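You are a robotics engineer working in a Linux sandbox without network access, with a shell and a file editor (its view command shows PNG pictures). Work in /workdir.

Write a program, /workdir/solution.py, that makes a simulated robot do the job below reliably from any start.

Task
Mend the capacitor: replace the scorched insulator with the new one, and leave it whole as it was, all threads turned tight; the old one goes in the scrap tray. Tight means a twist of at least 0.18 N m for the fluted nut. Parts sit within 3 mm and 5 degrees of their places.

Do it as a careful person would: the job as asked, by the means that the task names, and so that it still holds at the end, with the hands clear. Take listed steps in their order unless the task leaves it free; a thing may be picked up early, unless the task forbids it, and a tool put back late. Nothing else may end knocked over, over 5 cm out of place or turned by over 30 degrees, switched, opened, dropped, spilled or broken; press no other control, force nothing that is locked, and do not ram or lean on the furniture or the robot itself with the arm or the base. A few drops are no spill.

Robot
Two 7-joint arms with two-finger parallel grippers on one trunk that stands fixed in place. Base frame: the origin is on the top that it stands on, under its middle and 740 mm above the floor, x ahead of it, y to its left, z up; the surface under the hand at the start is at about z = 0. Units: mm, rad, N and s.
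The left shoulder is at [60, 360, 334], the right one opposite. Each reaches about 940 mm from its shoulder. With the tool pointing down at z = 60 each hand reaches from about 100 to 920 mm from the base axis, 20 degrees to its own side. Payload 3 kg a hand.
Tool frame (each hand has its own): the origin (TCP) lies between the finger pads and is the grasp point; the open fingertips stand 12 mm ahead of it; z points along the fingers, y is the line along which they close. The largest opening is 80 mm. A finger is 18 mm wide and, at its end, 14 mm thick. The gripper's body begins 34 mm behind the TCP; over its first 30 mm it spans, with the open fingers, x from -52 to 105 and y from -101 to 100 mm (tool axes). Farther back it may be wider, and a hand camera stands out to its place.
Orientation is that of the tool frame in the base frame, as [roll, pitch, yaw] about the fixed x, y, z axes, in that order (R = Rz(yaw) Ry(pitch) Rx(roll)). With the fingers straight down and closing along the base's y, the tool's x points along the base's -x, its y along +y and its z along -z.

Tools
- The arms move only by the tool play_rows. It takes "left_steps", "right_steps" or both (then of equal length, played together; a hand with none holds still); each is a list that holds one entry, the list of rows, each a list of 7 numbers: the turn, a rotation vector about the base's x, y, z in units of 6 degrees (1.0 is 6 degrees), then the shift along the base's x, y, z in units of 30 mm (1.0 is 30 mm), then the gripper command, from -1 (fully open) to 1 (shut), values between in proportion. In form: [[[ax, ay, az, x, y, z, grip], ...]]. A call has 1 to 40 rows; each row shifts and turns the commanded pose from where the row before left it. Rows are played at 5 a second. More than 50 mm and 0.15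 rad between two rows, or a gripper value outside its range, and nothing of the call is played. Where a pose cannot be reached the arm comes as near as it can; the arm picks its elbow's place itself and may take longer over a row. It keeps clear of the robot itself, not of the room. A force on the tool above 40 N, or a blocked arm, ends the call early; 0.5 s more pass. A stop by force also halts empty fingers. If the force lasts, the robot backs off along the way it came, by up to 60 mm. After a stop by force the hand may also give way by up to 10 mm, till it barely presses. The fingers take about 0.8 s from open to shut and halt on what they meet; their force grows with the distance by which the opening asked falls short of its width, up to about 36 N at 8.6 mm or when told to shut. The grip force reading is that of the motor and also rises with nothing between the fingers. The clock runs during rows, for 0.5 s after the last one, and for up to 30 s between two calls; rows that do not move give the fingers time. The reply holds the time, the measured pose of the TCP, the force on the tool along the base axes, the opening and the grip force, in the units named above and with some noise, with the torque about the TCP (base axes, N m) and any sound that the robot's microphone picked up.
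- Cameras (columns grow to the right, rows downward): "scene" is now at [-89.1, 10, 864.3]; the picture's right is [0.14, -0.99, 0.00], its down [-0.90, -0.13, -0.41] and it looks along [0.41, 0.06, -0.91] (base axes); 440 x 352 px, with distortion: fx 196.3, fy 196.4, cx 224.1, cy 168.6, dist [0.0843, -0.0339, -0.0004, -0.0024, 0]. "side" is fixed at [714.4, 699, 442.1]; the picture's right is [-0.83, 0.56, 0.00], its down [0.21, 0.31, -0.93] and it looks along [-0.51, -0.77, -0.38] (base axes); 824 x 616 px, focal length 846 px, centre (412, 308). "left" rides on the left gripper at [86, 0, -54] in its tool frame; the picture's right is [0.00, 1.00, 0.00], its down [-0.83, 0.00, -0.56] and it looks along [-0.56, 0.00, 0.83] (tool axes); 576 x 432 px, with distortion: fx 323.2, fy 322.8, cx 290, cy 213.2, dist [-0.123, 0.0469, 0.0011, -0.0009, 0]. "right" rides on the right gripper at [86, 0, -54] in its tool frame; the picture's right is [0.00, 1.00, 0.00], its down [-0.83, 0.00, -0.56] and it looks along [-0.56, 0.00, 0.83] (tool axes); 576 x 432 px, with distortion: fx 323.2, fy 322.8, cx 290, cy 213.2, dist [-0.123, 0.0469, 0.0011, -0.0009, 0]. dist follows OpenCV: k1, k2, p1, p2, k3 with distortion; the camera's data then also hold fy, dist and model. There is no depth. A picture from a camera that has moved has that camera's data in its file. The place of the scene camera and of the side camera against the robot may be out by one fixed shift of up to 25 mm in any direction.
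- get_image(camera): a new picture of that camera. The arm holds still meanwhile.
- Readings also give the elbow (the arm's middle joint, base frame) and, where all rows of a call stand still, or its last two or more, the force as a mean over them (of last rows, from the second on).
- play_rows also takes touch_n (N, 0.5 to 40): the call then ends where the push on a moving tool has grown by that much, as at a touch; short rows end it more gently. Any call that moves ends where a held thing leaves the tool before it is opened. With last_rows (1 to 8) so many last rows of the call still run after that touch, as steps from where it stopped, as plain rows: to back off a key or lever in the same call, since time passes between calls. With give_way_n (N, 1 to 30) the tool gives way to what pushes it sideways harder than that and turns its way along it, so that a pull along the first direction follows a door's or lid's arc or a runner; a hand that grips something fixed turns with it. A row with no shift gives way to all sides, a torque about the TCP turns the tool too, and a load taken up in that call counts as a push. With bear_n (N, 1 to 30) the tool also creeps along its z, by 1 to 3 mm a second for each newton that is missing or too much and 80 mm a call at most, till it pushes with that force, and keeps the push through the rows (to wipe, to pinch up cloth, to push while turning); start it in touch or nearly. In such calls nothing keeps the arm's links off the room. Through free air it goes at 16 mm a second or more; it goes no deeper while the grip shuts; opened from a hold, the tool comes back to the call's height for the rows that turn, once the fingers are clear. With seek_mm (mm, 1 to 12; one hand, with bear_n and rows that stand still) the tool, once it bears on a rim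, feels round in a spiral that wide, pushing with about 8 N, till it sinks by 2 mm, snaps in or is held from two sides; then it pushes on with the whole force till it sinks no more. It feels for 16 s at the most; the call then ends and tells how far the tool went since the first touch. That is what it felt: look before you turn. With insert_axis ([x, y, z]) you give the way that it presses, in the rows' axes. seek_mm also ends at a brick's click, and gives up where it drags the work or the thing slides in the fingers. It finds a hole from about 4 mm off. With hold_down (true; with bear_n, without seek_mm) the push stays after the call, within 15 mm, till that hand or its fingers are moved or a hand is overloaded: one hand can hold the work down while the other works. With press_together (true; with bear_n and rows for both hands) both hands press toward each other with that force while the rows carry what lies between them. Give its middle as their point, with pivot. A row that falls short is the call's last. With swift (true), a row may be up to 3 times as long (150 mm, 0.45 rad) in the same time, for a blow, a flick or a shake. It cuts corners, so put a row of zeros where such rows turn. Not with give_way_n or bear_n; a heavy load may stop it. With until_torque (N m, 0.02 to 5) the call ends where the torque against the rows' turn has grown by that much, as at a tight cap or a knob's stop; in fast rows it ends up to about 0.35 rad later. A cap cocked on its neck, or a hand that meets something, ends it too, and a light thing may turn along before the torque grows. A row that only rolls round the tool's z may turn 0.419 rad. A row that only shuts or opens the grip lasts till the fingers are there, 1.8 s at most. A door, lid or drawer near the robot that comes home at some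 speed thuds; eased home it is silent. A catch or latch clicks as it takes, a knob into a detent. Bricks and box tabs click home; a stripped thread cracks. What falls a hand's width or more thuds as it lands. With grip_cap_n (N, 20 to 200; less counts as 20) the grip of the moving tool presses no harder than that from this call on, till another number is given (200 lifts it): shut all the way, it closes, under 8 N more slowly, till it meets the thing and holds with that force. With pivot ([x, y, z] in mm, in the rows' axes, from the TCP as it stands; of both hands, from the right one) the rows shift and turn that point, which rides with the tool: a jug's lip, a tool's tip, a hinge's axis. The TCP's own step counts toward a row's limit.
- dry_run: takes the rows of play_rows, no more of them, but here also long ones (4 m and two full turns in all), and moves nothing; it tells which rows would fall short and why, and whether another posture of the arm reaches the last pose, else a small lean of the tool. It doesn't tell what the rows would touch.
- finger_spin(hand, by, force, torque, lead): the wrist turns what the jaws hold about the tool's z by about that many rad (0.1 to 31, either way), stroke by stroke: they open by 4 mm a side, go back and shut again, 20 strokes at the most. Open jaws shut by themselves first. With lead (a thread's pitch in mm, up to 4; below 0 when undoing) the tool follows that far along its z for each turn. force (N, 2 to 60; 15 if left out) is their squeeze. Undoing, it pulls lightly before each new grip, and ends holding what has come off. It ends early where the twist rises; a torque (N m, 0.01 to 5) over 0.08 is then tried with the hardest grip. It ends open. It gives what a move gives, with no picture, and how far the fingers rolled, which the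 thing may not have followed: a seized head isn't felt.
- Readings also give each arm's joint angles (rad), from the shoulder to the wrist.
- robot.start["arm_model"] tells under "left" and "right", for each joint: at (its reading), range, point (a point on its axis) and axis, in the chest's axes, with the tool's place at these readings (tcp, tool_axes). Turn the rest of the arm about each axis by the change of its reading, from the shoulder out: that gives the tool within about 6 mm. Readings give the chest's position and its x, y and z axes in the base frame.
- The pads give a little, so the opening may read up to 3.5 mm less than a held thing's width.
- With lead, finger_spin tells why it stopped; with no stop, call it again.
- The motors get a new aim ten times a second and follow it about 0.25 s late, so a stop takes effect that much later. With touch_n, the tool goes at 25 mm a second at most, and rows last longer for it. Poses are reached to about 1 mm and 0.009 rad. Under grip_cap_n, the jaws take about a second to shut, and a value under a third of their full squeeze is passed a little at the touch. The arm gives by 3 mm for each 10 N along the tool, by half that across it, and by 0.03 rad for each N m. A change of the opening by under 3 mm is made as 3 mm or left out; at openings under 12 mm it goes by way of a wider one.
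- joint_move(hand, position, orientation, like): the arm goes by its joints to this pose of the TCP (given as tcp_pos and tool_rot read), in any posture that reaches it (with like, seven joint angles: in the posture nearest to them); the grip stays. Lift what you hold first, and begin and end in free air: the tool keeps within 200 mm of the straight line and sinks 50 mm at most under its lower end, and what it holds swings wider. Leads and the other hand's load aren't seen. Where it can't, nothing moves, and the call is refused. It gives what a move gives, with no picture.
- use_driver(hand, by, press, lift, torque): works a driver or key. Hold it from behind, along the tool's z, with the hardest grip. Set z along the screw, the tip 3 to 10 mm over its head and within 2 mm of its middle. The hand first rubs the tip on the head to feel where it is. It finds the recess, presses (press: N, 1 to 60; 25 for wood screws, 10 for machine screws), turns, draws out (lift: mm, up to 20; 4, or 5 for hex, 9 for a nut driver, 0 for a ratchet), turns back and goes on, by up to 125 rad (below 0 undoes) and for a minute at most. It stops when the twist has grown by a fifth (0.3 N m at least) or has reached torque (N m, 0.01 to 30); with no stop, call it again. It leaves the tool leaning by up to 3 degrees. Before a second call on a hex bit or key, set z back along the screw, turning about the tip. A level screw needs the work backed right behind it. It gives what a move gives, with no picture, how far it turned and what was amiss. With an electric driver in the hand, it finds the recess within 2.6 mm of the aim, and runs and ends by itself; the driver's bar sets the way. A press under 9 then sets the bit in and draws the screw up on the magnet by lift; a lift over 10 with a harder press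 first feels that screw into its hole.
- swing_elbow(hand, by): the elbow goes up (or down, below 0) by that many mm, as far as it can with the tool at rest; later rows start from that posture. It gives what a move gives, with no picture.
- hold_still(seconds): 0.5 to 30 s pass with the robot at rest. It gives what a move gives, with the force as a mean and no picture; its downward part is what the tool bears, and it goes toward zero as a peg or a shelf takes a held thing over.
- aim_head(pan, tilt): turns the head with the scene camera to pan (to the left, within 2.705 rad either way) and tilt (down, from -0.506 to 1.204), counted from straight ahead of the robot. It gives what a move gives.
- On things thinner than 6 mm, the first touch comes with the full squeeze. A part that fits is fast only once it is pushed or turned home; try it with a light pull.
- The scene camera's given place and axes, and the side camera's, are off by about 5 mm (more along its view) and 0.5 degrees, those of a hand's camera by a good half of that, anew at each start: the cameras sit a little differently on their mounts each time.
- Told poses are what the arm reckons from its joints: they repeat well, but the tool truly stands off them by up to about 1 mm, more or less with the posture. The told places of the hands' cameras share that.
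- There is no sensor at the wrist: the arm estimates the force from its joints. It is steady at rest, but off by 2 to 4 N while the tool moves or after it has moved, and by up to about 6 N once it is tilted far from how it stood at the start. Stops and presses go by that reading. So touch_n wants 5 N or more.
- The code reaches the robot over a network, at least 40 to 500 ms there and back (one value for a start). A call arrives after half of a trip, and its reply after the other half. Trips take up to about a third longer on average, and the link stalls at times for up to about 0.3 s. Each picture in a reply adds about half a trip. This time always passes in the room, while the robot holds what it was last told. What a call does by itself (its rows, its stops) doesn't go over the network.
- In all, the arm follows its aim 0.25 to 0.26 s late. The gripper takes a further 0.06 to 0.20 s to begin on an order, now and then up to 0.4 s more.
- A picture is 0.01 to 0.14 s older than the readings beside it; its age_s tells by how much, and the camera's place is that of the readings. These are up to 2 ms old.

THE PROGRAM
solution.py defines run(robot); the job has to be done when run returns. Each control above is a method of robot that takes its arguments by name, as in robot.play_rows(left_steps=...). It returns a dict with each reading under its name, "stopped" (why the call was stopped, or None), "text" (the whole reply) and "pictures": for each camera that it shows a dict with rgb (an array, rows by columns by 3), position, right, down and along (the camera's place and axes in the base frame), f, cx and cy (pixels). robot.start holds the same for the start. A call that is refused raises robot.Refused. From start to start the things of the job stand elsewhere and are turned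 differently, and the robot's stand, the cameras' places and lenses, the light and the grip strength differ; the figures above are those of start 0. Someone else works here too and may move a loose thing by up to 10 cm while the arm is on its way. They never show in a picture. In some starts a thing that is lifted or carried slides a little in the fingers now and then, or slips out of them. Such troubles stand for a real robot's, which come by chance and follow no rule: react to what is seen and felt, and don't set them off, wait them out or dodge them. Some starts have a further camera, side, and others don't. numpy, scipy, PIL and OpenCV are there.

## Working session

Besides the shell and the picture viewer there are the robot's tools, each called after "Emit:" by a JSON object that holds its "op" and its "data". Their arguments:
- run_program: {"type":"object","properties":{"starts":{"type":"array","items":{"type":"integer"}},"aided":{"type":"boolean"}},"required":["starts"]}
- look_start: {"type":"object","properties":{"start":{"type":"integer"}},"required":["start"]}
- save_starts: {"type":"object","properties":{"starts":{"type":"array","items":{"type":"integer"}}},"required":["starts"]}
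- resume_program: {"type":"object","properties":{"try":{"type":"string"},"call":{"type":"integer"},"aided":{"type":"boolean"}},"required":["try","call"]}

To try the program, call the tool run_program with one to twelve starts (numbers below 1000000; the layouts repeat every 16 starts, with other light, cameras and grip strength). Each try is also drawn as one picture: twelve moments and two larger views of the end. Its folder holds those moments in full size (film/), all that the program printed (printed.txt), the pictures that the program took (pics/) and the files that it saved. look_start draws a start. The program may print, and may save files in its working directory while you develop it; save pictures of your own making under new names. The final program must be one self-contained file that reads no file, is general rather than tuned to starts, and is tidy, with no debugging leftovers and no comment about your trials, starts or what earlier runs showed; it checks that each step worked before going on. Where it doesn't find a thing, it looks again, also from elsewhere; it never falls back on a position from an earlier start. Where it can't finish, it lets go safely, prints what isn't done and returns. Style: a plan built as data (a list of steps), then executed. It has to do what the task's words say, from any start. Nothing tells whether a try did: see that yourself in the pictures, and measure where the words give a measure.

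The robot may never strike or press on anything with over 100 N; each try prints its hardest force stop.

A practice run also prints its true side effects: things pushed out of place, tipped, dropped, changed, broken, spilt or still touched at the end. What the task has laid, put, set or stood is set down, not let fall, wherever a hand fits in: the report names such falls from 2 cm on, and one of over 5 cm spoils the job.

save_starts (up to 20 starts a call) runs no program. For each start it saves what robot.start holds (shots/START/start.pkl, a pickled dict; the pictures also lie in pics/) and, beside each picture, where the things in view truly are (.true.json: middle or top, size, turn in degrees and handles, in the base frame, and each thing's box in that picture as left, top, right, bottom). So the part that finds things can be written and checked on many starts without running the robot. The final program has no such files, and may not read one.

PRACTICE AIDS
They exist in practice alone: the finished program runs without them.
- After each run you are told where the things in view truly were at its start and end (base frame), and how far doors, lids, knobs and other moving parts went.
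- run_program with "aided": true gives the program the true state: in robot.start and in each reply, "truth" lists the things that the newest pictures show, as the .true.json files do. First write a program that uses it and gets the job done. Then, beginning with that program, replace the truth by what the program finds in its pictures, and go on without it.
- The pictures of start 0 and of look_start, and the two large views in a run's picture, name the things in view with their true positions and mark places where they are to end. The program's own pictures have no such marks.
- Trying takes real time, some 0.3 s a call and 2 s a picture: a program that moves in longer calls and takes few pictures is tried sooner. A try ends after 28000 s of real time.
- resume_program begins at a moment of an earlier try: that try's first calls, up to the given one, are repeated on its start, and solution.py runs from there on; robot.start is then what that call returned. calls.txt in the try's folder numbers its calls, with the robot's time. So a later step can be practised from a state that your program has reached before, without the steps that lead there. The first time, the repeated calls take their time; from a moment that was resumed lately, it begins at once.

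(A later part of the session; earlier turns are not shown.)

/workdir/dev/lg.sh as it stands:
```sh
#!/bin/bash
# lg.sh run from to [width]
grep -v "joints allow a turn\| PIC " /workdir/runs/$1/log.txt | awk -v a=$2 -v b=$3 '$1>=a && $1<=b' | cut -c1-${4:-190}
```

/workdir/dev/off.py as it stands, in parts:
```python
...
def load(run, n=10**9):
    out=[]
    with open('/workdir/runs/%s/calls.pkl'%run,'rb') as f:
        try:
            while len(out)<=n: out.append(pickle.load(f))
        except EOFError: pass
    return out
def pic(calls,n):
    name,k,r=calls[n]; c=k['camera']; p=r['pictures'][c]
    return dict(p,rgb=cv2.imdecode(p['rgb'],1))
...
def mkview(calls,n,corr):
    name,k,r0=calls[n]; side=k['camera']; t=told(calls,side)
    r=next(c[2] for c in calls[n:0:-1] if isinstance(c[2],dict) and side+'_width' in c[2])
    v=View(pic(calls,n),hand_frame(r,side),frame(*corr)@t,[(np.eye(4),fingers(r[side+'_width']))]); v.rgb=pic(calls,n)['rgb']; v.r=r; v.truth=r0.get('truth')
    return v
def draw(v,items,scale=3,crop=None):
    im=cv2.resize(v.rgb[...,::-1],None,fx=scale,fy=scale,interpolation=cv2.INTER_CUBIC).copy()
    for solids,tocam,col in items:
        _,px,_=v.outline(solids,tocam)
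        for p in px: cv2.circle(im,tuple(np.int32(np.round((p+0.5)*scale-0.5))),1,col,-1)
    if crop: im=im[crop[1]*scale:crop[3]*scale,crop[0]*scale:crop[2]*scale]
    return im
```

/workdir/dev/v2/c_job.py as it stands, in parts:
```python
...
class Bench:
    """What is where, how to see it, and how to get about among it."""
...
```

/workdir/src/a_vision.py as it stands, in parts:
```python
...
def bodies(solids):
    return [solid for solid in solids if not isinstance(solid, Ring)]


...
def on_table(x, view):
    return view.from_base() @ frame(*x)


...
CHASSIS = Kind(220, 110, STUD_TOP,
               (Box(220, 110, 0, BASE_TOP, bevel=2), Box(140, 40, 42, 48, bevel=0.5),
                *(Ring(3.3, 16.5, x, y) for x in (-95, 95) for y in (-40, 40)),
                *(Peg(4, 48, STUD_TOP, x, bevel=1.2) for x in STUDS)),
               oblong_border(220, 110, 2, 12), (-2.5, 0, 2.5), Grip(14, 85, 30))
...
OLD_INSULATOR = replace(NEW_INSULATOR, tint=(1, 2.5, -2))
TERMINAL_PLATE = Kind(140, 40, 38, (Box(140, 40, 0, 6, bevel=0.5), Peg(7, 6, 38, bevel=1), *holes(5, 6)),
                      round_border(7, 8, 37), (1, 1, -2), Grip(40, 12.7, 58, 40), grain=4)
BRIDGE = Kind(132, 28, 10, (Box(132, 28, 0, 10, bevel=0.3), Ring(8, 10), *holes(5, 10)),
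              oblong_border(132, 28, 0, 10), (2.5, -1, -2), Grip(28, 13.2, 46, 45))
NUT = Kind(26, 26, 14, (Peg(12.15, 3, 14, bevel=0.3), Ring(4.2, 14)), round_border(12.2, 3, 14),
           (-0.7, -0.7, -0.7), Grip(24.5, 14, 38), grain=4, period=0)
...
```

```bash
cd /workdir; bash dev/lg.sh 018_start3 544 664 220 | head -110
```

```text
 544  719.4 ===== take off clamp bridge real 1779 cpu 24
 544  719.4 approach(clamp bridge)
 548  726.4  travel([180.8 146.2 167.7 1.694]) -> None at [181.0 145.4 167.0 1.697] q [0.9, 0.19, 0.43, 2.33, -0.13, 0.65, -0.27]
 549  726.4  recognise(capacitor,(view)) -> True 0.84[180.6 145.8 -0.2 1.694] TRUE d=[-0.4 -0.2] dz=-0 dyaw=0 tilt=0
 551  731.0  feel(112.00) -> False at [180.9 144.9 112.4 1.697] F [-0.5, 0.7, 0.3]
 552  731.0  recognise(capacitor,(view)) -> True 0.84[180.7 146.2 0.2 1.694] TRUE d=[-0.3  0.2] dz=0 dyaw=0 tilt=0
 554  733.1  settle([180.7 146.2 112.4 1.694]) -> None e [-0.5 0.1 -0.1 0.003] trim [-0.2 1.0 0.1 -0.001]
 555  735.2  feel(78.38) -> False at [180.7 146.5 78.4 1.697] F [-1.5, -0.1, 0.3]
 556  736.9  feel(72.38,pace=2) -> False at [180.9 146.4 72.0 1.697] F [-0.9, 0.5, 1.0]
 557  738.2 lift_off(clamp bridge)
 557  738.2  take_up(clamp bridge) -> None hold [-0.2 0.0 -12.9 0.000 0.000 0.000] w 27.5 f 35.7
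 558  741.1  feel(115.38,pace=4,force=12) -> False at [180.9 145.9 114.8 1.697] F [-1.2, 0.5, -0.4]
 559  741.1 check_hold(view) -> True 0.94[-0.0 0.1 -13.0 -0.004 -0.000 -0.001] hold [-0.0 0.1 -13.0 -0.004 -0.000 -0.001] TRUE d=[-1.2 -0.1] dz=-0 dyaw=-0 tilt=0
 559  741.1 lay_aside(clamp bridge)
 560  741.1  set_down([584.1 -176.0 13.0 1.571])
 561  742.8   SETBACK the clamp bridge slipped out of the fingers
 561  742.8 recover()
 562  744.1 hunt(clamp bridge)
 565  748.3  JOINT_MOVE {'hand': 'right', 'position': [187.0592646786959, 95.5960502541634, 260.0], 'like': [1.298617486827407, -0.143, 0.0, 2.419, 0.0, 0.852, -0.39797516676238653], 'orientation': [3.141592653589793, 0.
 565  748.3  travel([187.1 95.6 260.0 1.697]) -> None at [186.8 95.2 259.5 1.697] q [1.2, -0.13, 0.1, 2.42, 0.02, 0.85, -0.41]
 566  748.3  recognise(clamp bridge,(view),reach=200) -> False 0.27[196.9 -20.0 14.0 1.173] 0.23[148.6 -30.1 14.0 1.221] TRUE d=[-0.2 -1.8] dz=-59 dyaw=-0 tilt=0
 568  753.8  travel([220.4 175.7 260.0 3.797]) -> None at [220.4 175.0 259.6 3.798] q [1.26, 0.11, 0.02, 2.12, -0.0, 0.91, -2.52]
 569  753.8  recognise(clamp bridge,(view),reach=200) -> True 0.55[370.9 -18.2 4.0 3.180] 0.54[371.0 -21.1 -0.1 3.182] TRUE d=[ 189.9 -165.2] dz=-55 dyaw=85 tilt=0
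 569  753.8 approach(clamp bridge)
 572  759.8  travel([370.9 -18.2 112.2 3.180]) -> None at [371.1 -18.4 119.2 3.179] q [0.98, 0.16, -0.14, 2.52, 0.05, 0.46, -2.38]
 573  759.8  recognise(clamp bridge,(view)) -> False 0.39[348.2 -18.5 3.2 3.197] 0.35[300.4 -70.5 4.7 4.752] TRUE d=[ 189.9 -165.2] dz=-55 dyaw=85 tilt=0
 573  759.8  hunt(clamp bridge)
 575  763.4   travel([420.8 -16.2 260.0 3.180]) -> None at [421.0 -16.9 260.2 3.180] q [0.92, -0.06, -0.16, 2.34, -0.01, 0.86, -2.41]
 576  763.4   recognise(clamp bridge,(view),reach=200) -> False 0.43[313.2 -195.9 3.4 1.633] 0.42[350.0 -19.2 0.0 3.190] TRUE d=[ 189.9 -165.2] dz=-55 dyaw=85 tilt=0
 578  771.7   travel([336.3 17.9 260.0 -0.807]) -> None at [337.1 17.7 260.2 -0.808] q [0.86, -0.14, 0.07, 2.43, 0.01, 0.85, 1.74]
 579  771.7   recognise(clamp bridge,(view),reach=200) -> False 0.40[370.1 -15.6 3.7 3.185] 0.35[358.4 -15.7 3.8 3.179] TRUE d=[ 189.9 -165.2] dz=-55 dyaw=85 tilt=0
 581  780.3   travel([419.5 -6.5 260.0 3.376]) -> None at [421.1 -7.0 260.0 3.378] q [0.88, -0.04, -0.1, 2.31, -0.0, 0.87, -2.6]
 582  780.3   recognise(clamp bridge,(view),reach=200) -> False 0.45[319.8 -186.8 13.6 1.639] 0.45[354.0 -20.9 13.8 3.194] TRUE d=[ 189.9 -165.2] dz=-55 dyaw=85 tilt=0
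 582  780.3   survey(clamp bridge)
 584  785.1    travel([285.6 115.9 400.0 1.900]) -> None at [287.1 115.8 399.6 1.898] q [0.96, -0.1, 0.16, 2.01, 0.02, 1.24, -0.79]
 587  788.9    travel([322.2 -169.7 400.0 1.500]) -> None at [323.6 -170.1 399.6 1.500] q [0.73, -0.76, -0.09, 2.57, -0.06, 1.32, -0.81]
 590  792.8    travel([370.5 -51.0 400.0 0.100]) -> None at [371.9 -50.8 399.9 0.100] q [0.48, -0.39, 0.27, 2.29, 0.11, 1.23, 0.59]
 594  797.7    JOINT_MOVE {'hand': 'right', 'position': [309.21308235993536, 122.11067207345388, 400.0], 'like': [1.0935401437366532, -0.065, 0.0, 1.957, 0.0, 1.237, 1.6935401437366533], 'orientation': [3.141592653589793
 594  797.7    travel([309.2 122.1 400.0 -0.600]) -> None at [309.4 122.4 400.4 -0.599] q [1.03, -0.06, 0.06, 1.96, 0.0, 1.24, 1.69]
 595  797.7    recognise(clamp bridge,(view,view,view,view),reach=420) -> False 0.43[415.8 -62.2 3.7 1.843] 0.41[411.6 -62.9 14.4 1.815] TRUE d=[ 189.9 -165.2] dz=-55 dyaw=85 tilt=0
 595  797.7    SETBACK not found: clamp bridge
 595  797.7 recover()
 595  797.7 hunt(clamp bridge)
 597  805.2  travel([329.6 10.1 260.0 -0.600]) -> None at [329.7 10.4 260.0 -0.601] q [0.94, -0.17, 0.0, 2.47, 0.0, 0.84, 1.54]
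 598  805.2  recognise(clamp bridge,(view),reach=200) -> False 0.42[371.1 -24.6 4.2 3.186] 0.42[370.8 -16.1 3.9 3.173] TRUE d=[ 189.9 -165.2] dz=-55 dyaw=85 tilt=0
 600  811.0  travel([367.3 -68.0 260.0 1.500]) -> None at [366.9 -67.4 259.7 1.502] q [1.13, -0.29, -0.36, 2.57, -0.13, 0.85, -0.64]
 601  811.0  recognise(clamp bridge,(view),reach=200) -> False 0.43[369.8 -18.4 4.5 3.201] 0.42[413.5 -54.4 0.1 1.864] TRUE d=[ 189.9 -165.2] dz=-55 dyaw=85 tilt=0
 603  816.8  travel([329.6 10.1 260.0 -0.600]) -> None at [329.3 9.7 259.6 -0.599] q [0.93, -0.17, 0.01, 2.47, 0.01, 0.85, 1.53]
 604  816.8  recognise(clamp bridge,(view),reach=200) -> False 0.43[370.9 -16.1 4.0 3.181] 0.41[417.6 -69.7 4.0 1.730] TRUE d=[ 189.9 -165.2] dz=-55 dyaw=85 tilt=0
 604  816.8  survey(clamp bridge)
 606  820.7   travel([294.9 92.5 400.0 -0.300]) -> None at [295.0 92.1 400.0 -0.302] q [1.07, -0.16, 0.02, 2.07, 0.0, 1.23, 1.39]
 609  823.8   travel([378.7 -82.8 400.0 0.400]) -> None at [378.5 -83.6 400.0 0.398] q [1.0, -0.44, -0.25, 2.34, -0.11, 1.24, 0.42]
 613  829.7   JOINT_MOVE {'hand': 'right', 'position': [354.9922304162396, -167.12323939660146, 400.0], 'like': [0.5789124492276969, -0.757, 0.0, 2.494, 0.0, 1.353, -1.2210875507723031], 'orientation': [3.141592653589793
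 613  829.7   travel([355.0 -167.1 400.0 1.800]) -> None at [354.9 -167.0 399.7 1.798] q [0.5, -0.66, 0.07, 2.51, 0.04, 1.29, -1.26]
 616  833.5   travel([314.7 131.1 400.0 2.200]) -> None at [314.4 130.5 399.8 2.201] q [0.72, -0.03, 0.37, 1.92, 0.01, 1.24, -1.12]
 617  833.5   recognise(clamp bridge,(view,view,view,view),reach=420) -> False 0.54[239.3 397.9 -0.4 4.694] 0.49[239.7 394.7 3.7 4.717] TRUE d=[ 189.9 -165.2] dz=-55 dyaw=85 tilt=0
 617  833.5   SETBACK not found: clamp bridge
 617  833.5 recover()
 617  833.5 hunt(clamp bridge)
 619  841.7  travel([400.3 -58.6 260.0 2.200]) -> None at [399.8 -59.3 259.4 2.201] q [0.55, -0.18, 0.17, 2.48, 0.05, 0.85, -1.51]
 620  841.7  recognise(clamp bridge,(view),reach=200) -> False 0.39[310.1 -67.8 14.0 4.579] 0.39[303.8 -61.2 -0.1 4.536] TRUE d=[ 189.9 -165.2] dz=-55 dyaw=85 tilt=0
 622  847.0  travel([399.5 22.9 260.0 4.104]) -> None at [399.0 22.5 259.9 4.105] q [0.68, -0.02, 0.16, 2.29, 0.0, 0.87, -3.26]
 623  847.0  recognise(clamp bridge,(view),reach=200) -> False 0.51[165.4 141.6 14.1 1.868] 0.44[370.5 -14.7 4.3 3.189] TRUE d=[ 189.9 -165.2] dz=-55 dyaw=85 tilt=0
 625  852.8  travel([391.9 -63.5 260.0 2.004]) -> None at [391.6 -63.7 259.3 2.004] q [0.52, -0.22, 0.21, 2.51, 0.06, 0.84, -1.32]
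 626  852.8  recognise(clamp bridge,(view),reach=200) -> True 0.62[170.8 146.5 14.1 1.684] 0.45[348.6 -14.9 14.0 3.186] TRUE d=[-10.2  -0.5] dz=-45 dyaw=-1 tilt=0
 626  852.8 approach(clamp bridge)
 626  852.8  hunt(clamp bridge)
 629  859.1   JOINT_MOVE {'hand': 'right', 'position': [191.7821940838128, 101.0843755977142, 260.0], 'like': [1.2922083535512254, -0.127, 0.0, 2.398, 0.0, 0.852, -0.711442105599412], 'orientation': [3.141592653589793, 0
 629  859.1   travel([191.8 101.1 260.0 2.004]) -> None at [191.4 101.1 259.9 2.004] q [1.25, -0.11, 0.05, 2.4, 0.0, 0.85, -0.71]
 630  859.1   recognise(clamp bridge,(view),reach=200) -> False 0.37[259.4 -11.5 4.0 2.082] 0.32[226.9 -25.5 14.0 1.504] TRUE d=[-10.2  -0.5] dz=-45 dyaw=-1 tilt=0
 632  864.7   travel([199.4 187.5 260.0 4.104]) -> None at [199.3 187.3 259.6 4.105] q [1.2, 0.13, 0.13, 2.1, -0.02, 0.91, -2.76]
 633  864.7   recognise(clamp bridge,(view),reach=200) -> False 0.47[371.3 -21.2 -0.0 3.185] 0.45[352.0 -21.7 0.3 3.189] TRUE d=[-10.2  -0.5] dz=-45 dyaw=-1 tilt=0
 635  870.3   travel([191.8 101.1 260.0 2.004]) -> None at [192.0 100.9 259.4 2.004] q [1.27, -0.11, 0.02, 2.4, 0.0, 0.85, -0.71]
 636  870.3   recognise(clamp bridge,(view),reach=200) -> False 0.52[223.2 -24.0 4.0 1.423] 0.50[225.3 -24.3 14.0 1.461] TRUE d=[-10.2  -0.5] dz=-45 dyaw=-1 tilt=0
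 636  870.3   survey(clamp bridge)
 638  873.9    travel([253.2 110.0 400.0 1.600]) -> None at [253.4 109.9 399.8 1.599] q [1.18, -0.16, 0.0, 2.08, 0.0, 1.22, -0.42]
 641  877.7    travel([310.9 -168.3 400.0 1.396]) -> None at [310.3 -168.6 399.9 1.398] q [0.94, -0.81, -0.22, 2.59, -0.16, 1.35, -0.58]
 644  881.8    travel([372.2 -18.1 400.0 -0.200]) -> None at [372.6 -18.4 399.9 -0.201] q [0.66, -0.3, 0.15, 2.22, 0.04, 1.22, 0.99]
 647  884.6    travel([316.1 131.2 400.0 -0.704]) -> None at [316.0 130.8 399.8 -0.704] q [0.72, -0.02, 0.37, 1.92, 0.01, 1.25, 1.78]
 648  884.6    recognise(clamp bridge,(view,view,view,view),reach=420) -> True 0.56[244.2 398.6 -0.4 1.562] 0.52[244.4 395.7 3.7 1.569] TRUE d=[ 63.2 251.6] dz=-59 dyaw=-8 tilt=0
 648  884.6  SETBACK the right hand has no way to grip the clamp bridge
 648  884.6 recover()
 648  884.6 hunt(clamp bridge)
 649  884.6  dry: right hand would fall short: row 19, 20, 21, 22, 23, 24 (row 19: the arm would meet the other arm; short by 7.0 mm and 0.035 rad; no clear posture reaches the last pose from here)
 650  884.6  dry: right hand would fall short: row 20, 21, 22, 23, 24, 25 (row 20: the arm would meet the other arm; short by 4.0 mm and 0.017 rad; no clear posture reaches the last pose from here)
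 651  884.6  dry: right hand would fall short: row 20, 21, 22, 23, 24, 25 (row 20: the arm would meet the other arm; short by 7.0 mm and 0.035 rad; no clear posture reaches the last pose from here)
 652  884.6  dry: right hand would fall short: row 21, 22, 23, 24, 25 (row 21: the arm would meet the other arm; short by 9.0 mm and 0.052 rad; no clear posture reaches the last pose from here)
 653  884.6  dry: right hand would fall short: row 18, 19, 20, 21, 22, 23, 24, 25 (row 18: the arm would meet the other arm; short by 4.0 mm and 0.035 rad; no clear posture reaches the last pose from here; it does with t
 654  884.6  dry: right hand would fall short: row 20, 21, 22, 23, 24, 25 (row 20: the arm would meet the other arm; short by 5.0 mm and 0.035 rad; no clear posture reaches the last pose from here)
 655  884.6  dry: right hand would fall short: row 19, 20, 21, 22, 23, 24, 25 (row 19: the arm would meet the other arm; short by 8.0 mm and 0.052 rad; no clear posture reaches the last pose from here)
 656  884.6  dry: right hand would fall short: row 20, 21, 22, 23, 24, 25 (row 20: the arm would meet the other arm; short by 11.0 mm and 0.07 rad; no clear posture reaches the last pose from here)
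 656  884.6  SETBACK the right hand has no way to look from
 656  884.6 recover()
 656  884.6 hunt(clamp bridge)
 657  884.6  dry: right hand would fall short: row 19, 20, 21, 22, 23, 24 (row 19: the arm would meet the other arm; short by 7.0 mm and 0.035 rad; no clear posture reaches the last pose from here)
 658  884.6  dry: right hand would fall short: row 20, 21, 22, 23, 24, 25 (row 20: the arm would meet the other arm; short by 4.0 mm and 0.017 rad; no clear posture reaches the last pose from here)
 659  884.6  dry: right hand would fall short: row 20, 21, 22, 23, 24, 25 (row 20: the arm would meet the other arm; short by 7.0 mm and 0.035 rad; no clear posture reaches the last pose from here)
 660  884.6  dry: right hand would fall short: row 21, 22, 23, 24, 25 (row 21: the arm would meet the other arm; short by 9.0 mm and 0.052 rad; no clear posture reaches the last pose from here)
 661  884.6  dry: right hand would fall short: row 18, 19, 20, 21, 22, 23, 24, 25 (row 18: the arm would meet the other arm; short by 4.0 mm and 0.035 rad; no clear posture reaches the last pose from here; it does with t
 662  884.6  dry: right hand would fall short: row 20, 21, 22, 23, 24, 25 (row 20: the arm would meet the other arm; short by 5.0 mm and 0.035 rad; no clear posture reaches the last pose from here)
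 663  884.6  dry: right hand would fall short: row 19, 20, 21, 22, 23, 24, 25 (row 19: the arm would meet the other arm; short by 8.0 mm and 0.052 rad; no clear posture reaches the last pose from here)
 664  884.6  dry: right hand would fall short: row 20, 21, 22, 23, 24, 25 (row 20: the arm would meet the other arm; short by 11.0 mm and 0.07 rad; no clear posture reaches the last pose from here)
 664  884.6  SETBACK the right hand has no way to look from
 664  884.6 recover()
 664  884.6 END real 1959
```

View /workdir/runs/018_start3/film.png

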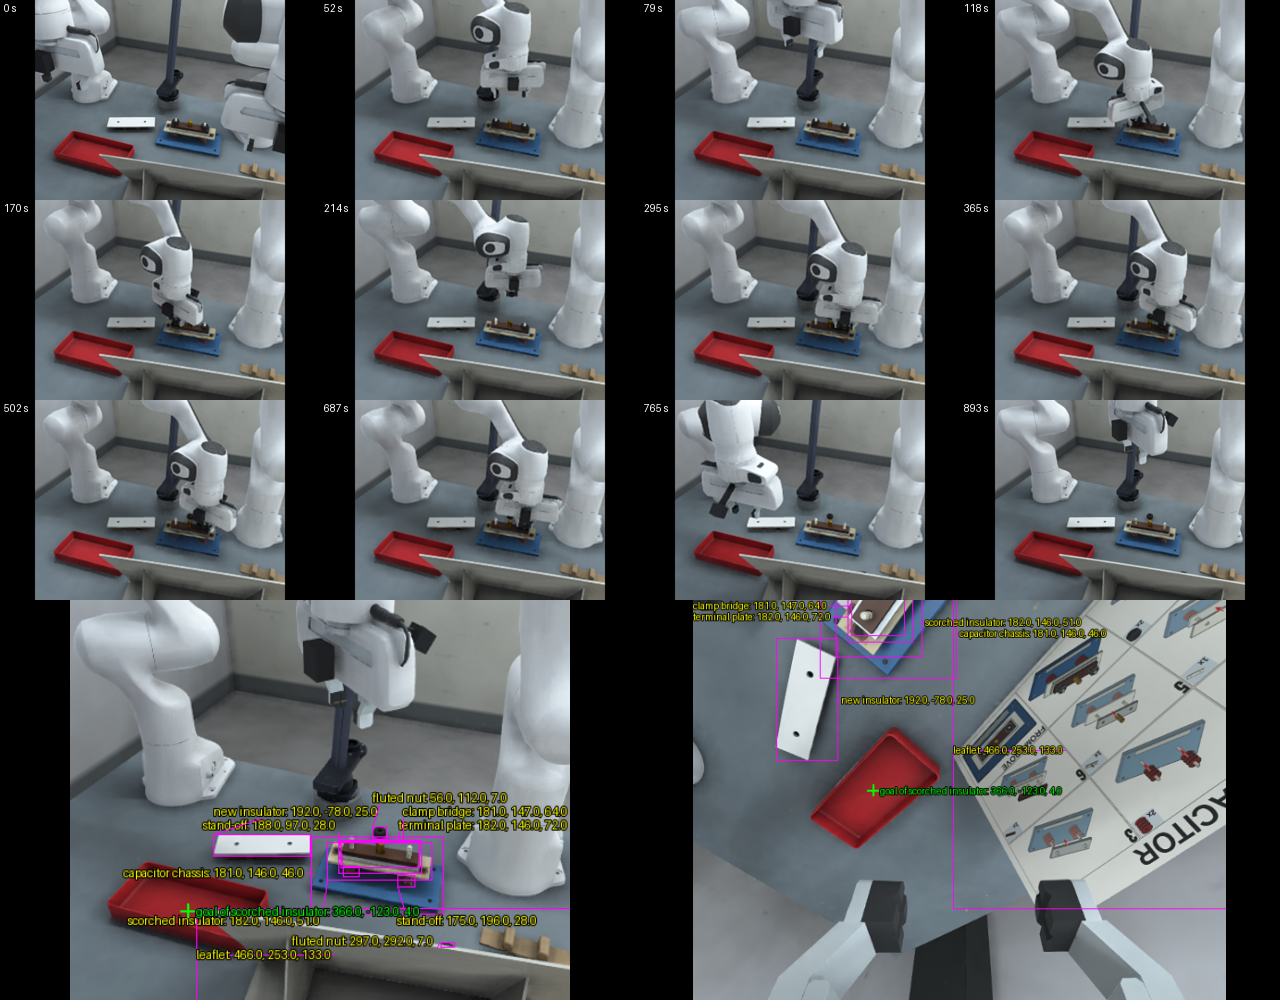

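```bash
cd /workdir; cat dev/off.py; cat > /tmp/a.py <<'E'
exec(open('/workdir/dev/off.py').read())
c=load('018_start3',563)
for n in range(557,563):
    nm,k,r=c[n]
    print(n,nm,{q:(np.round(v,2).tolist() if 'steps' in q else v) for q,v in k.items()})
    print('   ',r['text'].replace('\n',' | ')[:900] if isinstance(r,dict) else r)
E
python3 /tmp/a.py; for s in 4 9; do grep -n "=====\|SETBACK\|UNEXPECTED\|NOTE\|REFUSED\|PLAY_ROWS" runs/018_start$s/log.txt | cut -c1-200 | head -60; done
```

```text
"""Offline helpers: load a run's calls and the current sources."""
import pickle, cv2, numpy as np, glob, sys
for _f in sorted(glob.glob('/workdir/src/[a-z]_*.py')): exec(compile(open(_f).read(), _f, 'exec'))
def load(run, n=10**9):
    out=[]
    with open('/workdir/runs/%s/calls.pkl'%run,'rb') as f:
        try:
            while len(out)<=n: out.append(pickle.load(f))
        except EOFError: pass
    return out
def pic(calls,n):
    name,k,r=calls[n]; c=k['camera']; p=r['pictures'][c]
    return dict(p,rgb=cv2.imdecode(p['rgb'],1))
def told(calls,side='right'):
    s=calls[0]; return inverse(hand_frame(s,side))@camera_frame(s['pictures'][side])
def mkview(calls,n,corr):
    name,k,r0=calls[n]; side=k['camera']; t=told(calls,side)
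    r=next(c[2] for c in calls[n:0:-1] if isinstance(c[2],dict) and side+'_width' in c[2])
    v=View(pic(calls,n),hand_frame(r,side),frame(*corr)@t,[(np.eye(4),fingers(r[side+'_width']))]); v.rgb=pic(calls,n)['rgb']; v.r=r; v.truth=r0.get('truth')
    return v
def draw(v,items,scale=3,crop=None):
    im=cv2.resize(v.rgb[...,::-1],None,fx=scale,fy=scale,interpolation=cv2.INTER_CUBIC).copy()
    for solids,tocam,col in items:
        _,px,_=v.outline(solids,tocam)
        for p in px: cv2.circle(im,tuple(np.int32(np.round((p+0.5)*scale-0.5))),1,col,-1)
    if crop: im=im[crop[1]*scale:crop[3]*scale,crop[0]*scale:crop[2]*scale]
    return im
557 play_rows {'right_steps': [[[0.0, 0.0, 0.0, 0.0, 0.0, 0.0, 1.0]]]}
    clock: 738.2 | left_tcp_pos: [-108.2, 851.8, 400.0] | left_tool_rot: [3.14, 0.0, -1.243] | left_ft_force: [-0.5, 0.0, -1.8] | left_mean force: [-0.55, -0.01, -1.81] | left_torque: [-0.11, -0.11, 0.0] | left_width: 80.0 | left_finger_force: 0.1 | left_joint angles: [-1.826, -0.126, -0.07, 2.039, -0.01, 1.229, 0.007] | left_elbow: [44.2, 399.0, 657.9] | right_tcp_pos: [180.9, 146.4, 72.1] | right_tool_rot: [3.14, 0.002, -1.445] | right_ft_force: [-0.8, 0.4, 1.1] | right_mean force: [-0.86, 0.45, 1.05] | right_torque: [0.01, -0.1, 0.01] | right_width: 27.5 | right_finger_force: 35.7 | right_joint angles: [0.974, 0.421, 0.33, 2.309, -0.305, 0.449, -0.145] | right_elbow: [151.0, -179.1, 589.9] | right joints allow a turn about the tool's z of: [2.967, -4.014] | chest position: [-0.1, 0.0, 334.1] | chest axes: [[1.0, 0.0, 0.0], [0.0, 1.0, 0.0], [0.0, 0.0, 1.0]]
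558 play_rows {'right_steps': [[[0.0, 0.0, 0.0, 0.0, 0.0, 0.13, 1.0], [0.0, 0.0, 0.0, 0.0, 0.0, 0.13, 1.0], [0.0, 0.0, 0.0, 0.0, 0.0, 0.13, 1.0], [0.0, 0.0, 0.0, 0.0, 0.0, 0.13, 1.0], [0.0, 0.0, 0.0, 0.0, 0.0, 0.13, 1.0], [0.0, 0.0, 0.0, 0.0, 0.0, 0.13, 1.0], [0.0, 0.0, 0.0, 0.0, 0.0, 0.13, 1.0], [0.0, 0.0, 0.0, 0.0, 0.0, 0.13, 1.0], [0.0, 0.0, 0.0, 0.0, 0.0, 0.13, 1.0], [0.0, 0.0, 0.0, 0.0, 0.0, 0.13, 1.0], [0.0, 0.0, 0.0, 0.0, 0.0, 0.13, 1.0]]], 'touch_n': 12}
    clock: 741.1 | left_tcp_pos: [-108.2, 851.8, 400.0] | left_tool_rot: [3.14, 0.0, -1.243] | left_ft_force: [-0.5, 0.1, -1.8] | left_torque: [-0.13, -0.12, -0.02] | left_width: 80.0 | left_finger_force: 0.1 | left_joint angles: [-1.826, -0.126, -0.07, 2.039, -0.01, 1.229, 0.007] | left_elbow: [44.2, 399.0, 657.9] | right_tcp_pos: [180.9, 145.9, 114.8] | right_tool_rot: [3.14, 0.002, -1.445] | right_ft_force: [-1.2, 0.5, -0.4] | right_torque: [-0.01, -0.08, -0.15] | right_width: 27.5 | right_finger_force: 35.7 | right_joint angles: [0.927, 0.314, 0.389, 2.327, -0.229, 0.534, -0.199] | right_elbow: [136.9, -205.0, 610.9] | right joints allow a turn about the tool's z of: [2.443, -4.014] | chest position: [-0.1, 0.0, 334.1] | chest axes: [[1.0, 0.0, 0.0], [0.0, 1.0, 0.0], [0.0, 0.0, 1.0]]
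559 get_image {'camera': 'right'}
    taken
560 dry_run {'right_steps': [[[0.0, 0.0, -0.04, 0.33, -0.27, 0.24, 1.0], [0.0, 0.0, -0.1, 0.62, -0.48, 0.0, 1.0], [0.0, 0.0, -0.1, 0.59, -0.49, 0.0, 1.0], [0.0, 0.0, -0.1, 0.56, -0.5, 0.0, 1.0], [0.0, 0.0, -0.1, 0.54, -0.5, 0.0, 1.0], [0.0, 0.0, -0.1, 0.52, -0.49, 0.0, 1.0], [0.0, 0.0, -0.1, 0.5, -0.48, 0.0, 1.0], [0.0, 0.0, -0.1, 0.49, -0.47, 0.0, 1.0], [0.0, 0.0, -0.1, 0.49, -0.45, 0.0, 1.0], [0.0, 0.0, -0.1, 0.49, -0.44, 0.0, 1.0], [0.0, 0.0, -0.1, 0.5, -0.42, 0.0, 1.0], [0.0, 0.0, -0.1, 0.51, -0.41, 0.0, 1.0], [0.0, 0.0, -0.02, 0.52, -0.4, 0.0, 1.0], [0.0, 0.0, 0.0, 0.54, -0.39, 0.0, 1.0], [0.0, 0.0, 0.0, 0.56, -0.39, 0.0, 1.0], [0.0, 0.0, 0.0, 0.58, -0.39, 0.0, 1.0], [0.0, 0.0, 0.0, 0.6, -0.39, 0.0, 1.0], [0.0, 0.0, 0.0, 0.62, -0.41, 0.0, 1.0], [0.0, 0.0, 0.0, 0.64, -0.43, 0.0, 1.0], [0.0, 0.0, 0.0, 0.65, -0.45, 0.0, 1.0], [0.0, 0.0, 0.0, 0.66, -0.48, 0.0, 1.0], [0.0, 0.0, 0.0, 0.66, -0.51, 0.0, 1.0], [0.0, 0.0, 0.0, 0.65, -0.55, 0.0, 1.0], [0.0, 0.0, 0.0, 0.64, -0.59, 0.0, 1.0], [0.0, 0.0, 0.0, 0.0, 0.0, -2.83, 1.0], [0.0, 0.0, 0.0, 0.0, 0.0, -0.83, 1.0]]]}
    every row is in reach
561 play_rows {'right_steps': [[[0.0, 0.0, 0.01, 0.01, -0.03, 0.24, 1.0], [0.0, 0.0, 0.0, 0.0, 0.0, 0.0, 1.0], [0.0, 0.0, 0.0, 0.0, 0.0, 0.0, 1.0]]]}
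    clock: 742.8 | left_tcp_pos: [-108.2, 851.8, 400.0] | left_tool_rot: [3.14, 0.0, -1.243] | left_ft_force: [-0.5, 0.1, -1.8] | left_mean force: [-0.52, 0.11, -1.82] | left_torque: [-0.13, -0.11, 0.0] | left_width: 80.0 | left_finger_force: 0.0 | left_joint angles: [-1.826, -0.126, -0.07, 2.039, -0.01, 1.229, 0.007] | left_elbow: [44.2, 399.0, 657.9] | right_tcp_pos: [180.9, 145.2, 122.7] | right_tool_rot: [3.14, 0.002, -1.445] | right_ft_force: [-1.3, 1.2, -0.2] | right_mean force: [-1.04, 0.64, -0.25] | right_torque: [-0.03, -0.01, -0.1] | right_width: 0.0 | right_finger_force: 25.2 | right_joint angles: [0.92, 0.293, 0.4, 2.33, -0.213, 0.55, -0.211] | right_elbow: [134.0, -210.0, 615.2] | right joints allow a turn about the tool's z of: [2.443, -4.014] | chest position: [-0.1, 0.0, 334.1] | chest axes: [[1.0, 0.0, 0.0], [0.0, 1.0, 0.0], [0.0, 0.0, 1.0]] | stopped in row 3 (right hand): 
562 play_rows {'right_steps': [[[0.0, 0.0, 0.0, 0.0, 0.0, 0.0, 0.05]]]}
    clock: 744.1 | left_tcp_pos: [-108.2, 851.8, 400.0] | left_tool_rot: [3.14, 0.0, -1.243] | left_ft_force: [-0.5, 0.1, -1.8] | left_mean force: [-0.53, 0.11, -1.79] | left_torque: [-0.14, -0.12, -0.02] | left_width: 80.0 | left_finger_force: 0.1 | left_joint angles: [-1.826, -0.126, -0.07, 2.039, -0.01, 1.229, 0.007] | left_elbow: [44.2, 399.0, 657.9] | right_tcp_pos: [181.0, 145.2, 122.7] | right_tool_rot: [3.14, 0.002, -1.445] | right_ft_force: [-1.2, 1.1, -0.1] | right_mean force: [-1.24, 1.09, -0.14] | right_torque: [-0.03, -0.01, -0.09] | right_width: 38.1 | right_finger_force: 0.0 | right_joint angles: [0.92, 0.293, 0.4, 2.33, -0.213, 0.55, -0.211] | right_elbow: [134.0, -210.0, 615.2] | right joints allow a turn about the tool's z of: [2.443, -4.014] | chest position: [-0.1, 0.0, 334.1] | chest axes: [[1.0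, 0.0, 0.0], [0.0, 1.0, 0.0], [0.0, 0.0, 1.0]]
1:   0    0.0 ===== get ready real 0 cpu 0
5:   5   14.9 ===== survey leaflet, capacitor real 10 cpu 0
9:   8   18.6  UNEXPECTED fluted nut [291.0, 133.0, 76.0] yaw -72.0 tilt 0 was [260. 228.  76.]
18:  17   28.7 ===== calibrate capacitor real 29 cpu 7
36:  32   56.5 ===== survey leaflet, capacitor, scrap tray, new insulator real 54 cpu 9
50:  44   70.8 ===== make room capacitor real 79 cpu 21
51:  44   70.8 ===== keep room for terminal plate, clamp bridge, new insulator, first nut, second nut real 79 cpu 21
53:  44   70.8 ===== take off first nut real 79 cpu 21
109: 113  192.3   REFUSED joint_move it found no way there; nothing moved
115: 118  203.5 ===== take off second nut real 268 cpu 23
172: 189  319.6   REFUSED joint_move it found no way there; nothing moved
178: 194  330.4 ===== take off clamp bridge real 625 cpu 24
202: 219  369.6 ===== take off terminal plate real 675 cpu 25
225: 241  405.0 ===== scrap scorched insulator real 709 cpu 26
255: 268  443.9 ===== put on new insulator real 750 cpu 27
283: 293  485.4  PLAY_ROWS {'bear_n': 8, 'seek_mm': 5} ["right joints allow a turn about the tool's z of: [3.316, -3.665]", 'the right tool went since the first touch: [-0.9, 1.4, 0.2]', 'stops so far
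292: 298  491.0 ===== put on terminal plate real 813 cpu 28
320: 323  525.2  PLAY_ROWS {'bear_n': 8, 'seek_mm': 5} ["right joints allow a turn about the tool's z of: [3.316, -3.665]", 'the right tool went since the first touch: [-1.2, 1.9, -38.7]', 'stops so f
328: 327  529.7 ===== put on clamp bridge real 862 cpu 30
337: 334  539.1   UNEXPECTED clamp bridge [124.0, 98.0, 5.0] yaw -44.0 tilt 0 was [141.   4.   5.]
363: 360  573.4  PLAY_ROWS {'bear_n': 8, 'seek_mm': 5} ["right joints allow a turn about the tool's z of: [3.316, -3.665]", 'the right tool went since the first touch: [-1.4, -0.9, -32.4]', 'stops so 
372: 365  578.5 ===== put on first nut real 935 cpu 31
405: 391  613.0 ===== screw tight first nut real 980 cpu 32
471: 470  770.8 ===== put on second nut real 1362 cpu 36
475: 475  777.4   REFUSED joint_move it found no way there; nothing moved
505: 499  808.9 ===== screw tight second nut real 1406 cpu 37
566: 578  956.4 ===== put back capacitor real 1660 cpu 40
567: 578  956.4 ===== inspect capacitor real 1660 cpu 40
576: 582  962.8 ===== withdraw real 1665 cpu 40
1:   0    0.0 ===== get ready real 0 cpu 0
5:   5   15.1 ===== survey leaflet, capacitor real 10 cpu 0
9:   8   18.7  UNEXPECTED fluted nut [161.0, 78.0, 76.0] yaw -75.0 tilt 0 was [136. 175.  76.]
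18:  17   29.8 ===== calibrate capacitor real 29 cpu 7
36:  32   58.9 ===== survey leaflet, capacitor, scrap tray, new insulator real 54 cpu 8
50:  44   74.5 ===== make room capacitor real 77 cpu 16
51:  44   74.5 ===== keep room for terminal plate, clamp bridge, new insulator, first nut, second nut real 77 cpu 17
53:  44   74.5 ===== take off first nut real 78 cpu 17
116: 118  216.4 ===== take off second nut real 303 cpu 18
321: 539  741.0 ===== take off clamp bridge real 1985 cpu 21
344: 561  780.2 ===== take off terminal plate real 2031 cpu 22
367: 583  818.6 ===== scrap scorched insulator real 2066 cpu 22
397: 610  860.2 ===== put on new insulator real 2106 cpu 23
433: 638  899.6 ===== put on terminal plate real 2147 cpu 24
469: 666  937.9 ===== put on clamp bridge real 2190 cpu 25
505: 695  977.6 ===== put on first nut real 2241 cpu 26
537: 721 1013.4 ===== screw tight first nut real 2282 cpu 27
620: 820 1237.8 ===== put on second nut real 2710 cpu 30
653: 848 1280.8 ===== screw tight second nut real 2754 cpu 31
735: 965 1497.4 ===== put back capacitor real 3039 cpu 34
736: 965 1497.4 ===== inspect capacitor real 3039 cpu 34
747: 971 1505.4 ===== withdraw real 3045 cpu 34
```

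```bash
cd /workdir; cat dev/rp.py; cat > /tmp/a.py <<'E'
exec(open('/workdir/dev/off.py').read())
c=load('018_start15',33)
ims=[]
B=Bench.__new__(Bench)
sol=list(CHASSIS.solids)
for k,seat in ((OLD_INSULATOR,(0,48)),(TERMINAL_PLATE,(0,53)),(BRIDGE,(0,59)),(NUT,(-50,69)),(NUT,(50,69))):
    sol+=[replace(s,x=s.x+seat[0],bottom=s.bottom+seat[1],top=s.top+seat[1]) for s in bodies(k.solids)]
for n,p in ((23,[128.3,202.1,2.3,-2.755]),(26,[126.5,201.6,1.1,-2.761])):
    v=mkview(c,n,[0]*6)
    ims.append(draw(v,[(sol,on_table(p,v),(0,255,0))],scale=1))
    print(v.r['right_tcp_pos'],v.r['right_tool_rot'],pic(c,n)['position'],pic(c,n)['age_s'],(v.hand@v.mount)[:3,3])
cv2.imwrite('/tmp/o.png',np.hstack(ims))
E
python3 /tmp/a.py; bash dev/lg.sh 018_start3 32 46 250 | grep recog
```

```text
"""replay(run, n) -> (job, globals): the run's own program, replayed offline for n calls."""
import os, re, numpy as np, cv2
np.set_printoptions(suppress=True,linewidth=200)
def replay(run,n,src=None):
    s=open(src or '/workdir/runs/%s/solution.py'%run).read()
    s=s[:s.index('# ================================================================ DEV HARNESS')]
    s=re.sub(r'(?m)^_(REPLAY|EXP|EXP_SRC|STOP)=.*$','',s)
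    s+="\n_REPLAY=('/workdir/runs/%s',%d)\n_EXP='x'\n_EXP_SRC=''\n"%(run,n)+open('/workdir/dev/harness.py').read()
    os.makedirs('/tmp/rp',exist_ok=True); os.chdir('/tmp/rp')
    import types,sys
    m=types.ModuleType('sol'); sys.modules['sol']=m; g=m.__dict__; exec(compile(s,'sol','exec'),g)
    class R:
        class Refused(Exception): pass
    g['run'](R); os.chdir('/workdir')
    return g['_state']['job'],g
def plan(job,g,extra=None):
    """top view: x up, y left"""
    im=np.zeros(job.bare.shape+(3,),np.uint8)+40
    im[job.bare]=(90,160,90)
    C=g['CELLS']; P=np.concatenate([C,np.full(C.shape[:2]+(1,),15.),job.right.azimuth(C)[...,None]],-1)
    ok=np.any([job.right.reaches(P+[0,0,0,t],25) for t in np.arange(-2.5,2.6,0.5)],0)
    im[~ok]//=2
    h=job.heights(0); im[np.isfinite(h)]=np.stack([200-h*0.5,100+0*h,60+h*0.7],-1)[np.isfinite(h)].clip(0,255)
    if extra is not None: im[extra]=(0,255,255)
    return cv2.resize(im[::-1,::-1],None,fx=2,fy=2,interpolation=cv2.INTER_NEAREST)
[157.6, 191.9, 181.1] [3.138, -0.002, -0.138] [244.7 180.4 233.9] 0.083 [242.63422749 179.773155   234.07367068]
[159.2, 200.7, 151.0] [-3.14, -0.002, 1.363] [178.1 286.1 204. ] 0.096 [177.49547715 284.62498708 203.97133243]
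  32   56.5  recognise(capacitor,(view)) -> True 0.73[178.2 144.0 -1.5 -1.445] 0.42[193.1 26.2 -1.6 -1.443] TRUE d=[-3.8 -3. ] dz=-1 dyaw=0 tilt=0
  44   71.6  recognise(leaflet,(view,view,view,view),reach=420) -> True 0.99[464.9 251.6 1.1 -1.389] TRUE d=[-1.1 -1.4] dz=1 dyaw=0 tilt=0
  44   71.6  recognise(capacitor,(view,view,view,view),reach=420) -> True 0.68[181.2 147.1 -0.5 -1.452] TRUE d=[-0.8  0.1] dz=-1 dyaw=-0 tilt=0
  44   71.6  recognise(scrap tray,(view,view,view,view),reach=420) -> False 0.51[365.6 -124.0 -2.9 -1.518] 0.35[367.5 -152.3 -4.4 -1.520] 
  44   71.6  recognise(new insulator,(view,view,view,view),reach=420) -> True 0.83[190.9 -77.0 22.6 -1.190] 0.75[190.4 -77.2 20.4 -1.189] TRUE d=[-1.1  1. ] dz=0 dyaw=-0 tilt=0
```

View /tmp/o.png

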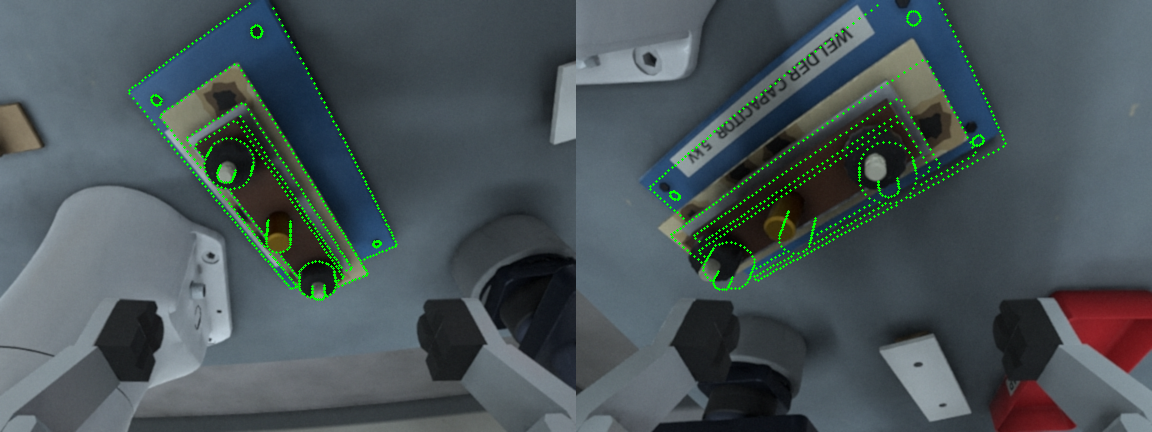

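```bash
cd /workdir; cat dev/layouts.py | head -30; ls shots/3 shots/3/pics; ls runs; python3 - <<'E'
import json,glob
f=sorted(glob.glob('/workdir/shots/3/pics/*right*true.json'))[0]
print(open(f).read()[:900])
E
```

```text
import pickle, json, glob, numpy as np, cv2
S=0.42
def px(x,y): return (int((760-y)*S*0.72),int((850-x)*S*0.72))
tiles=[]
for s in range(16):
    st=pickle.load(open(f'shots/{s}/start.pkl','rb'))
    T={}
    for f in sorted(glob.glob(f'shots/{s}/pics/*.true.json')):
        j=json.load(open(f)); j=j if isinstance(j,list) else j.get('things',j)
        for t in j: T[(t['name'],tuple(t.get('centre',t.get('top',[0]))))]=t
    im=np.full((290,430,3),255,np.uint8)
    for t in T.values():
        c=t.get('centre',t.get('top')); sz=t['size']; a=np.radians(t.get('yaw',0))
        R=np.array([[np.cos(a),-np.sin(a)],[np.sin(a),np.cos(a)]])
        P=np.array([[1,1],[1,-1],[-1,-1],[-1,1]])*np.array(sz[:2])/2@R.T+c[:2]
        col={'scrap tray':(0,0,255),'leaflet':(0,150,0),'new insulator':(200,0,200),'capacitor chassis':(255,0,0)}.get(t['name'],(150,150,150))
        cv2.polylines(im,[np.array([px(*p) for p in P])],True,col,1)
    for h in('left','right'):
        p=st[h+'_tcp_pos']; cv2.drawMarker(im,px(*p[:2]),(0,0,0),cv2.MARKER_CROSS,8); cv2.putText(im,'%s%d'%(h[0],p[2]),px(*p[:2]),0,0.35,(0,0,0))
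    for y in(360,-360): cv2.circle(im,px(60,y),int(80*S*.72),(0,0,0),1)
    cv2.circle(im,px(60,-360),int(300*S*.72),(200,200,200),1);cv2.circle(im,px(60,-360),int(780*S*.72),(200,200,200),1)
    cv2.circle(im,px(0,0),int(50*S*.72),(0,0,0),1)
    cv2.putText(im,str(s),(5,15),0,0.5,(0,0,0)); cv2.rectangle(im,(0,0),(429,289),(0,0,0))
    tiles.append(im)

cv2.imwrite('pics/layouts.png',np.vstack([np.hstack(tiles[i*4:i*4+4]) for i in range(4)]))
shots/3:
pics
start.pkl

shots/3/pics:
000_left.json
000_left.png
000_left.true.json
000_right.json
000_right.png
000_right.true.json
000_scene.json
000_scene.png
000_scene.true.json
000_side.json
000_side.png
000_side.true.json
002_start0
003_start0
004_start0
005_start0
006_start0
007_start0
008_start0
009_start0
009_start1
009_start2
010_start10
010_start11
010_start15
010_start2
010_start6
010_start8
011_start0
012_start0
013_start0
014_start15
015_start0
015_start15
015_start5
016_start0
017_start0
018_start15
018_start3
018_start4
018_start7
018_start8
018_start9
{"time_s": 0.0, "things": [{"name": "capacitor chassis", "centre": [182.0, 147.0, 46.0], "size": [220.0, 110.0, 92.0], "yaw": -83.0, "tilt": 0, "foot_top_z": [0.0, 92.0]}, {"name": "stand-off", "centre": [176.0, 196.0, 28.0], "size": [29.0, 29.0, 28.0], "yaw": -83.0, "tilt": 0, "foot_top_z": [14.0, 42.0]}, {"name": "stand-off", "centre": [188.0, 97.0, 28.0], "size": [29.0, 29.0, 28.0], "yaw": -83.0, "tilt": 0, "foot_top_z": [14.0, 42.0]}, {"name": "new insulator", "centre": [192.0, -78.0, 25.0], "size": [176.0, 54.0, 5.0], "yaw": -68.0, "tilt": 0, "foot_top_z": [22.0, 27.0]}, {"name": "terminal plate", "centre": [182.0, 147.0, 72.0], "size": [140.0, 40.0, 38.0], "yaw": -83.0, "tilt": 0, "foot_top_z": [53.0, 91.0]}, {"name": "clamp bridge", "centre": [182.0, 147.0, 64.0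], "size": [132.0, 28.0, 10.0], "yaw": -83.0, "tilt": 0, "foot_top_z": [59.0, 69.0]}, {"name": "fluted nut", "centre": [1
```

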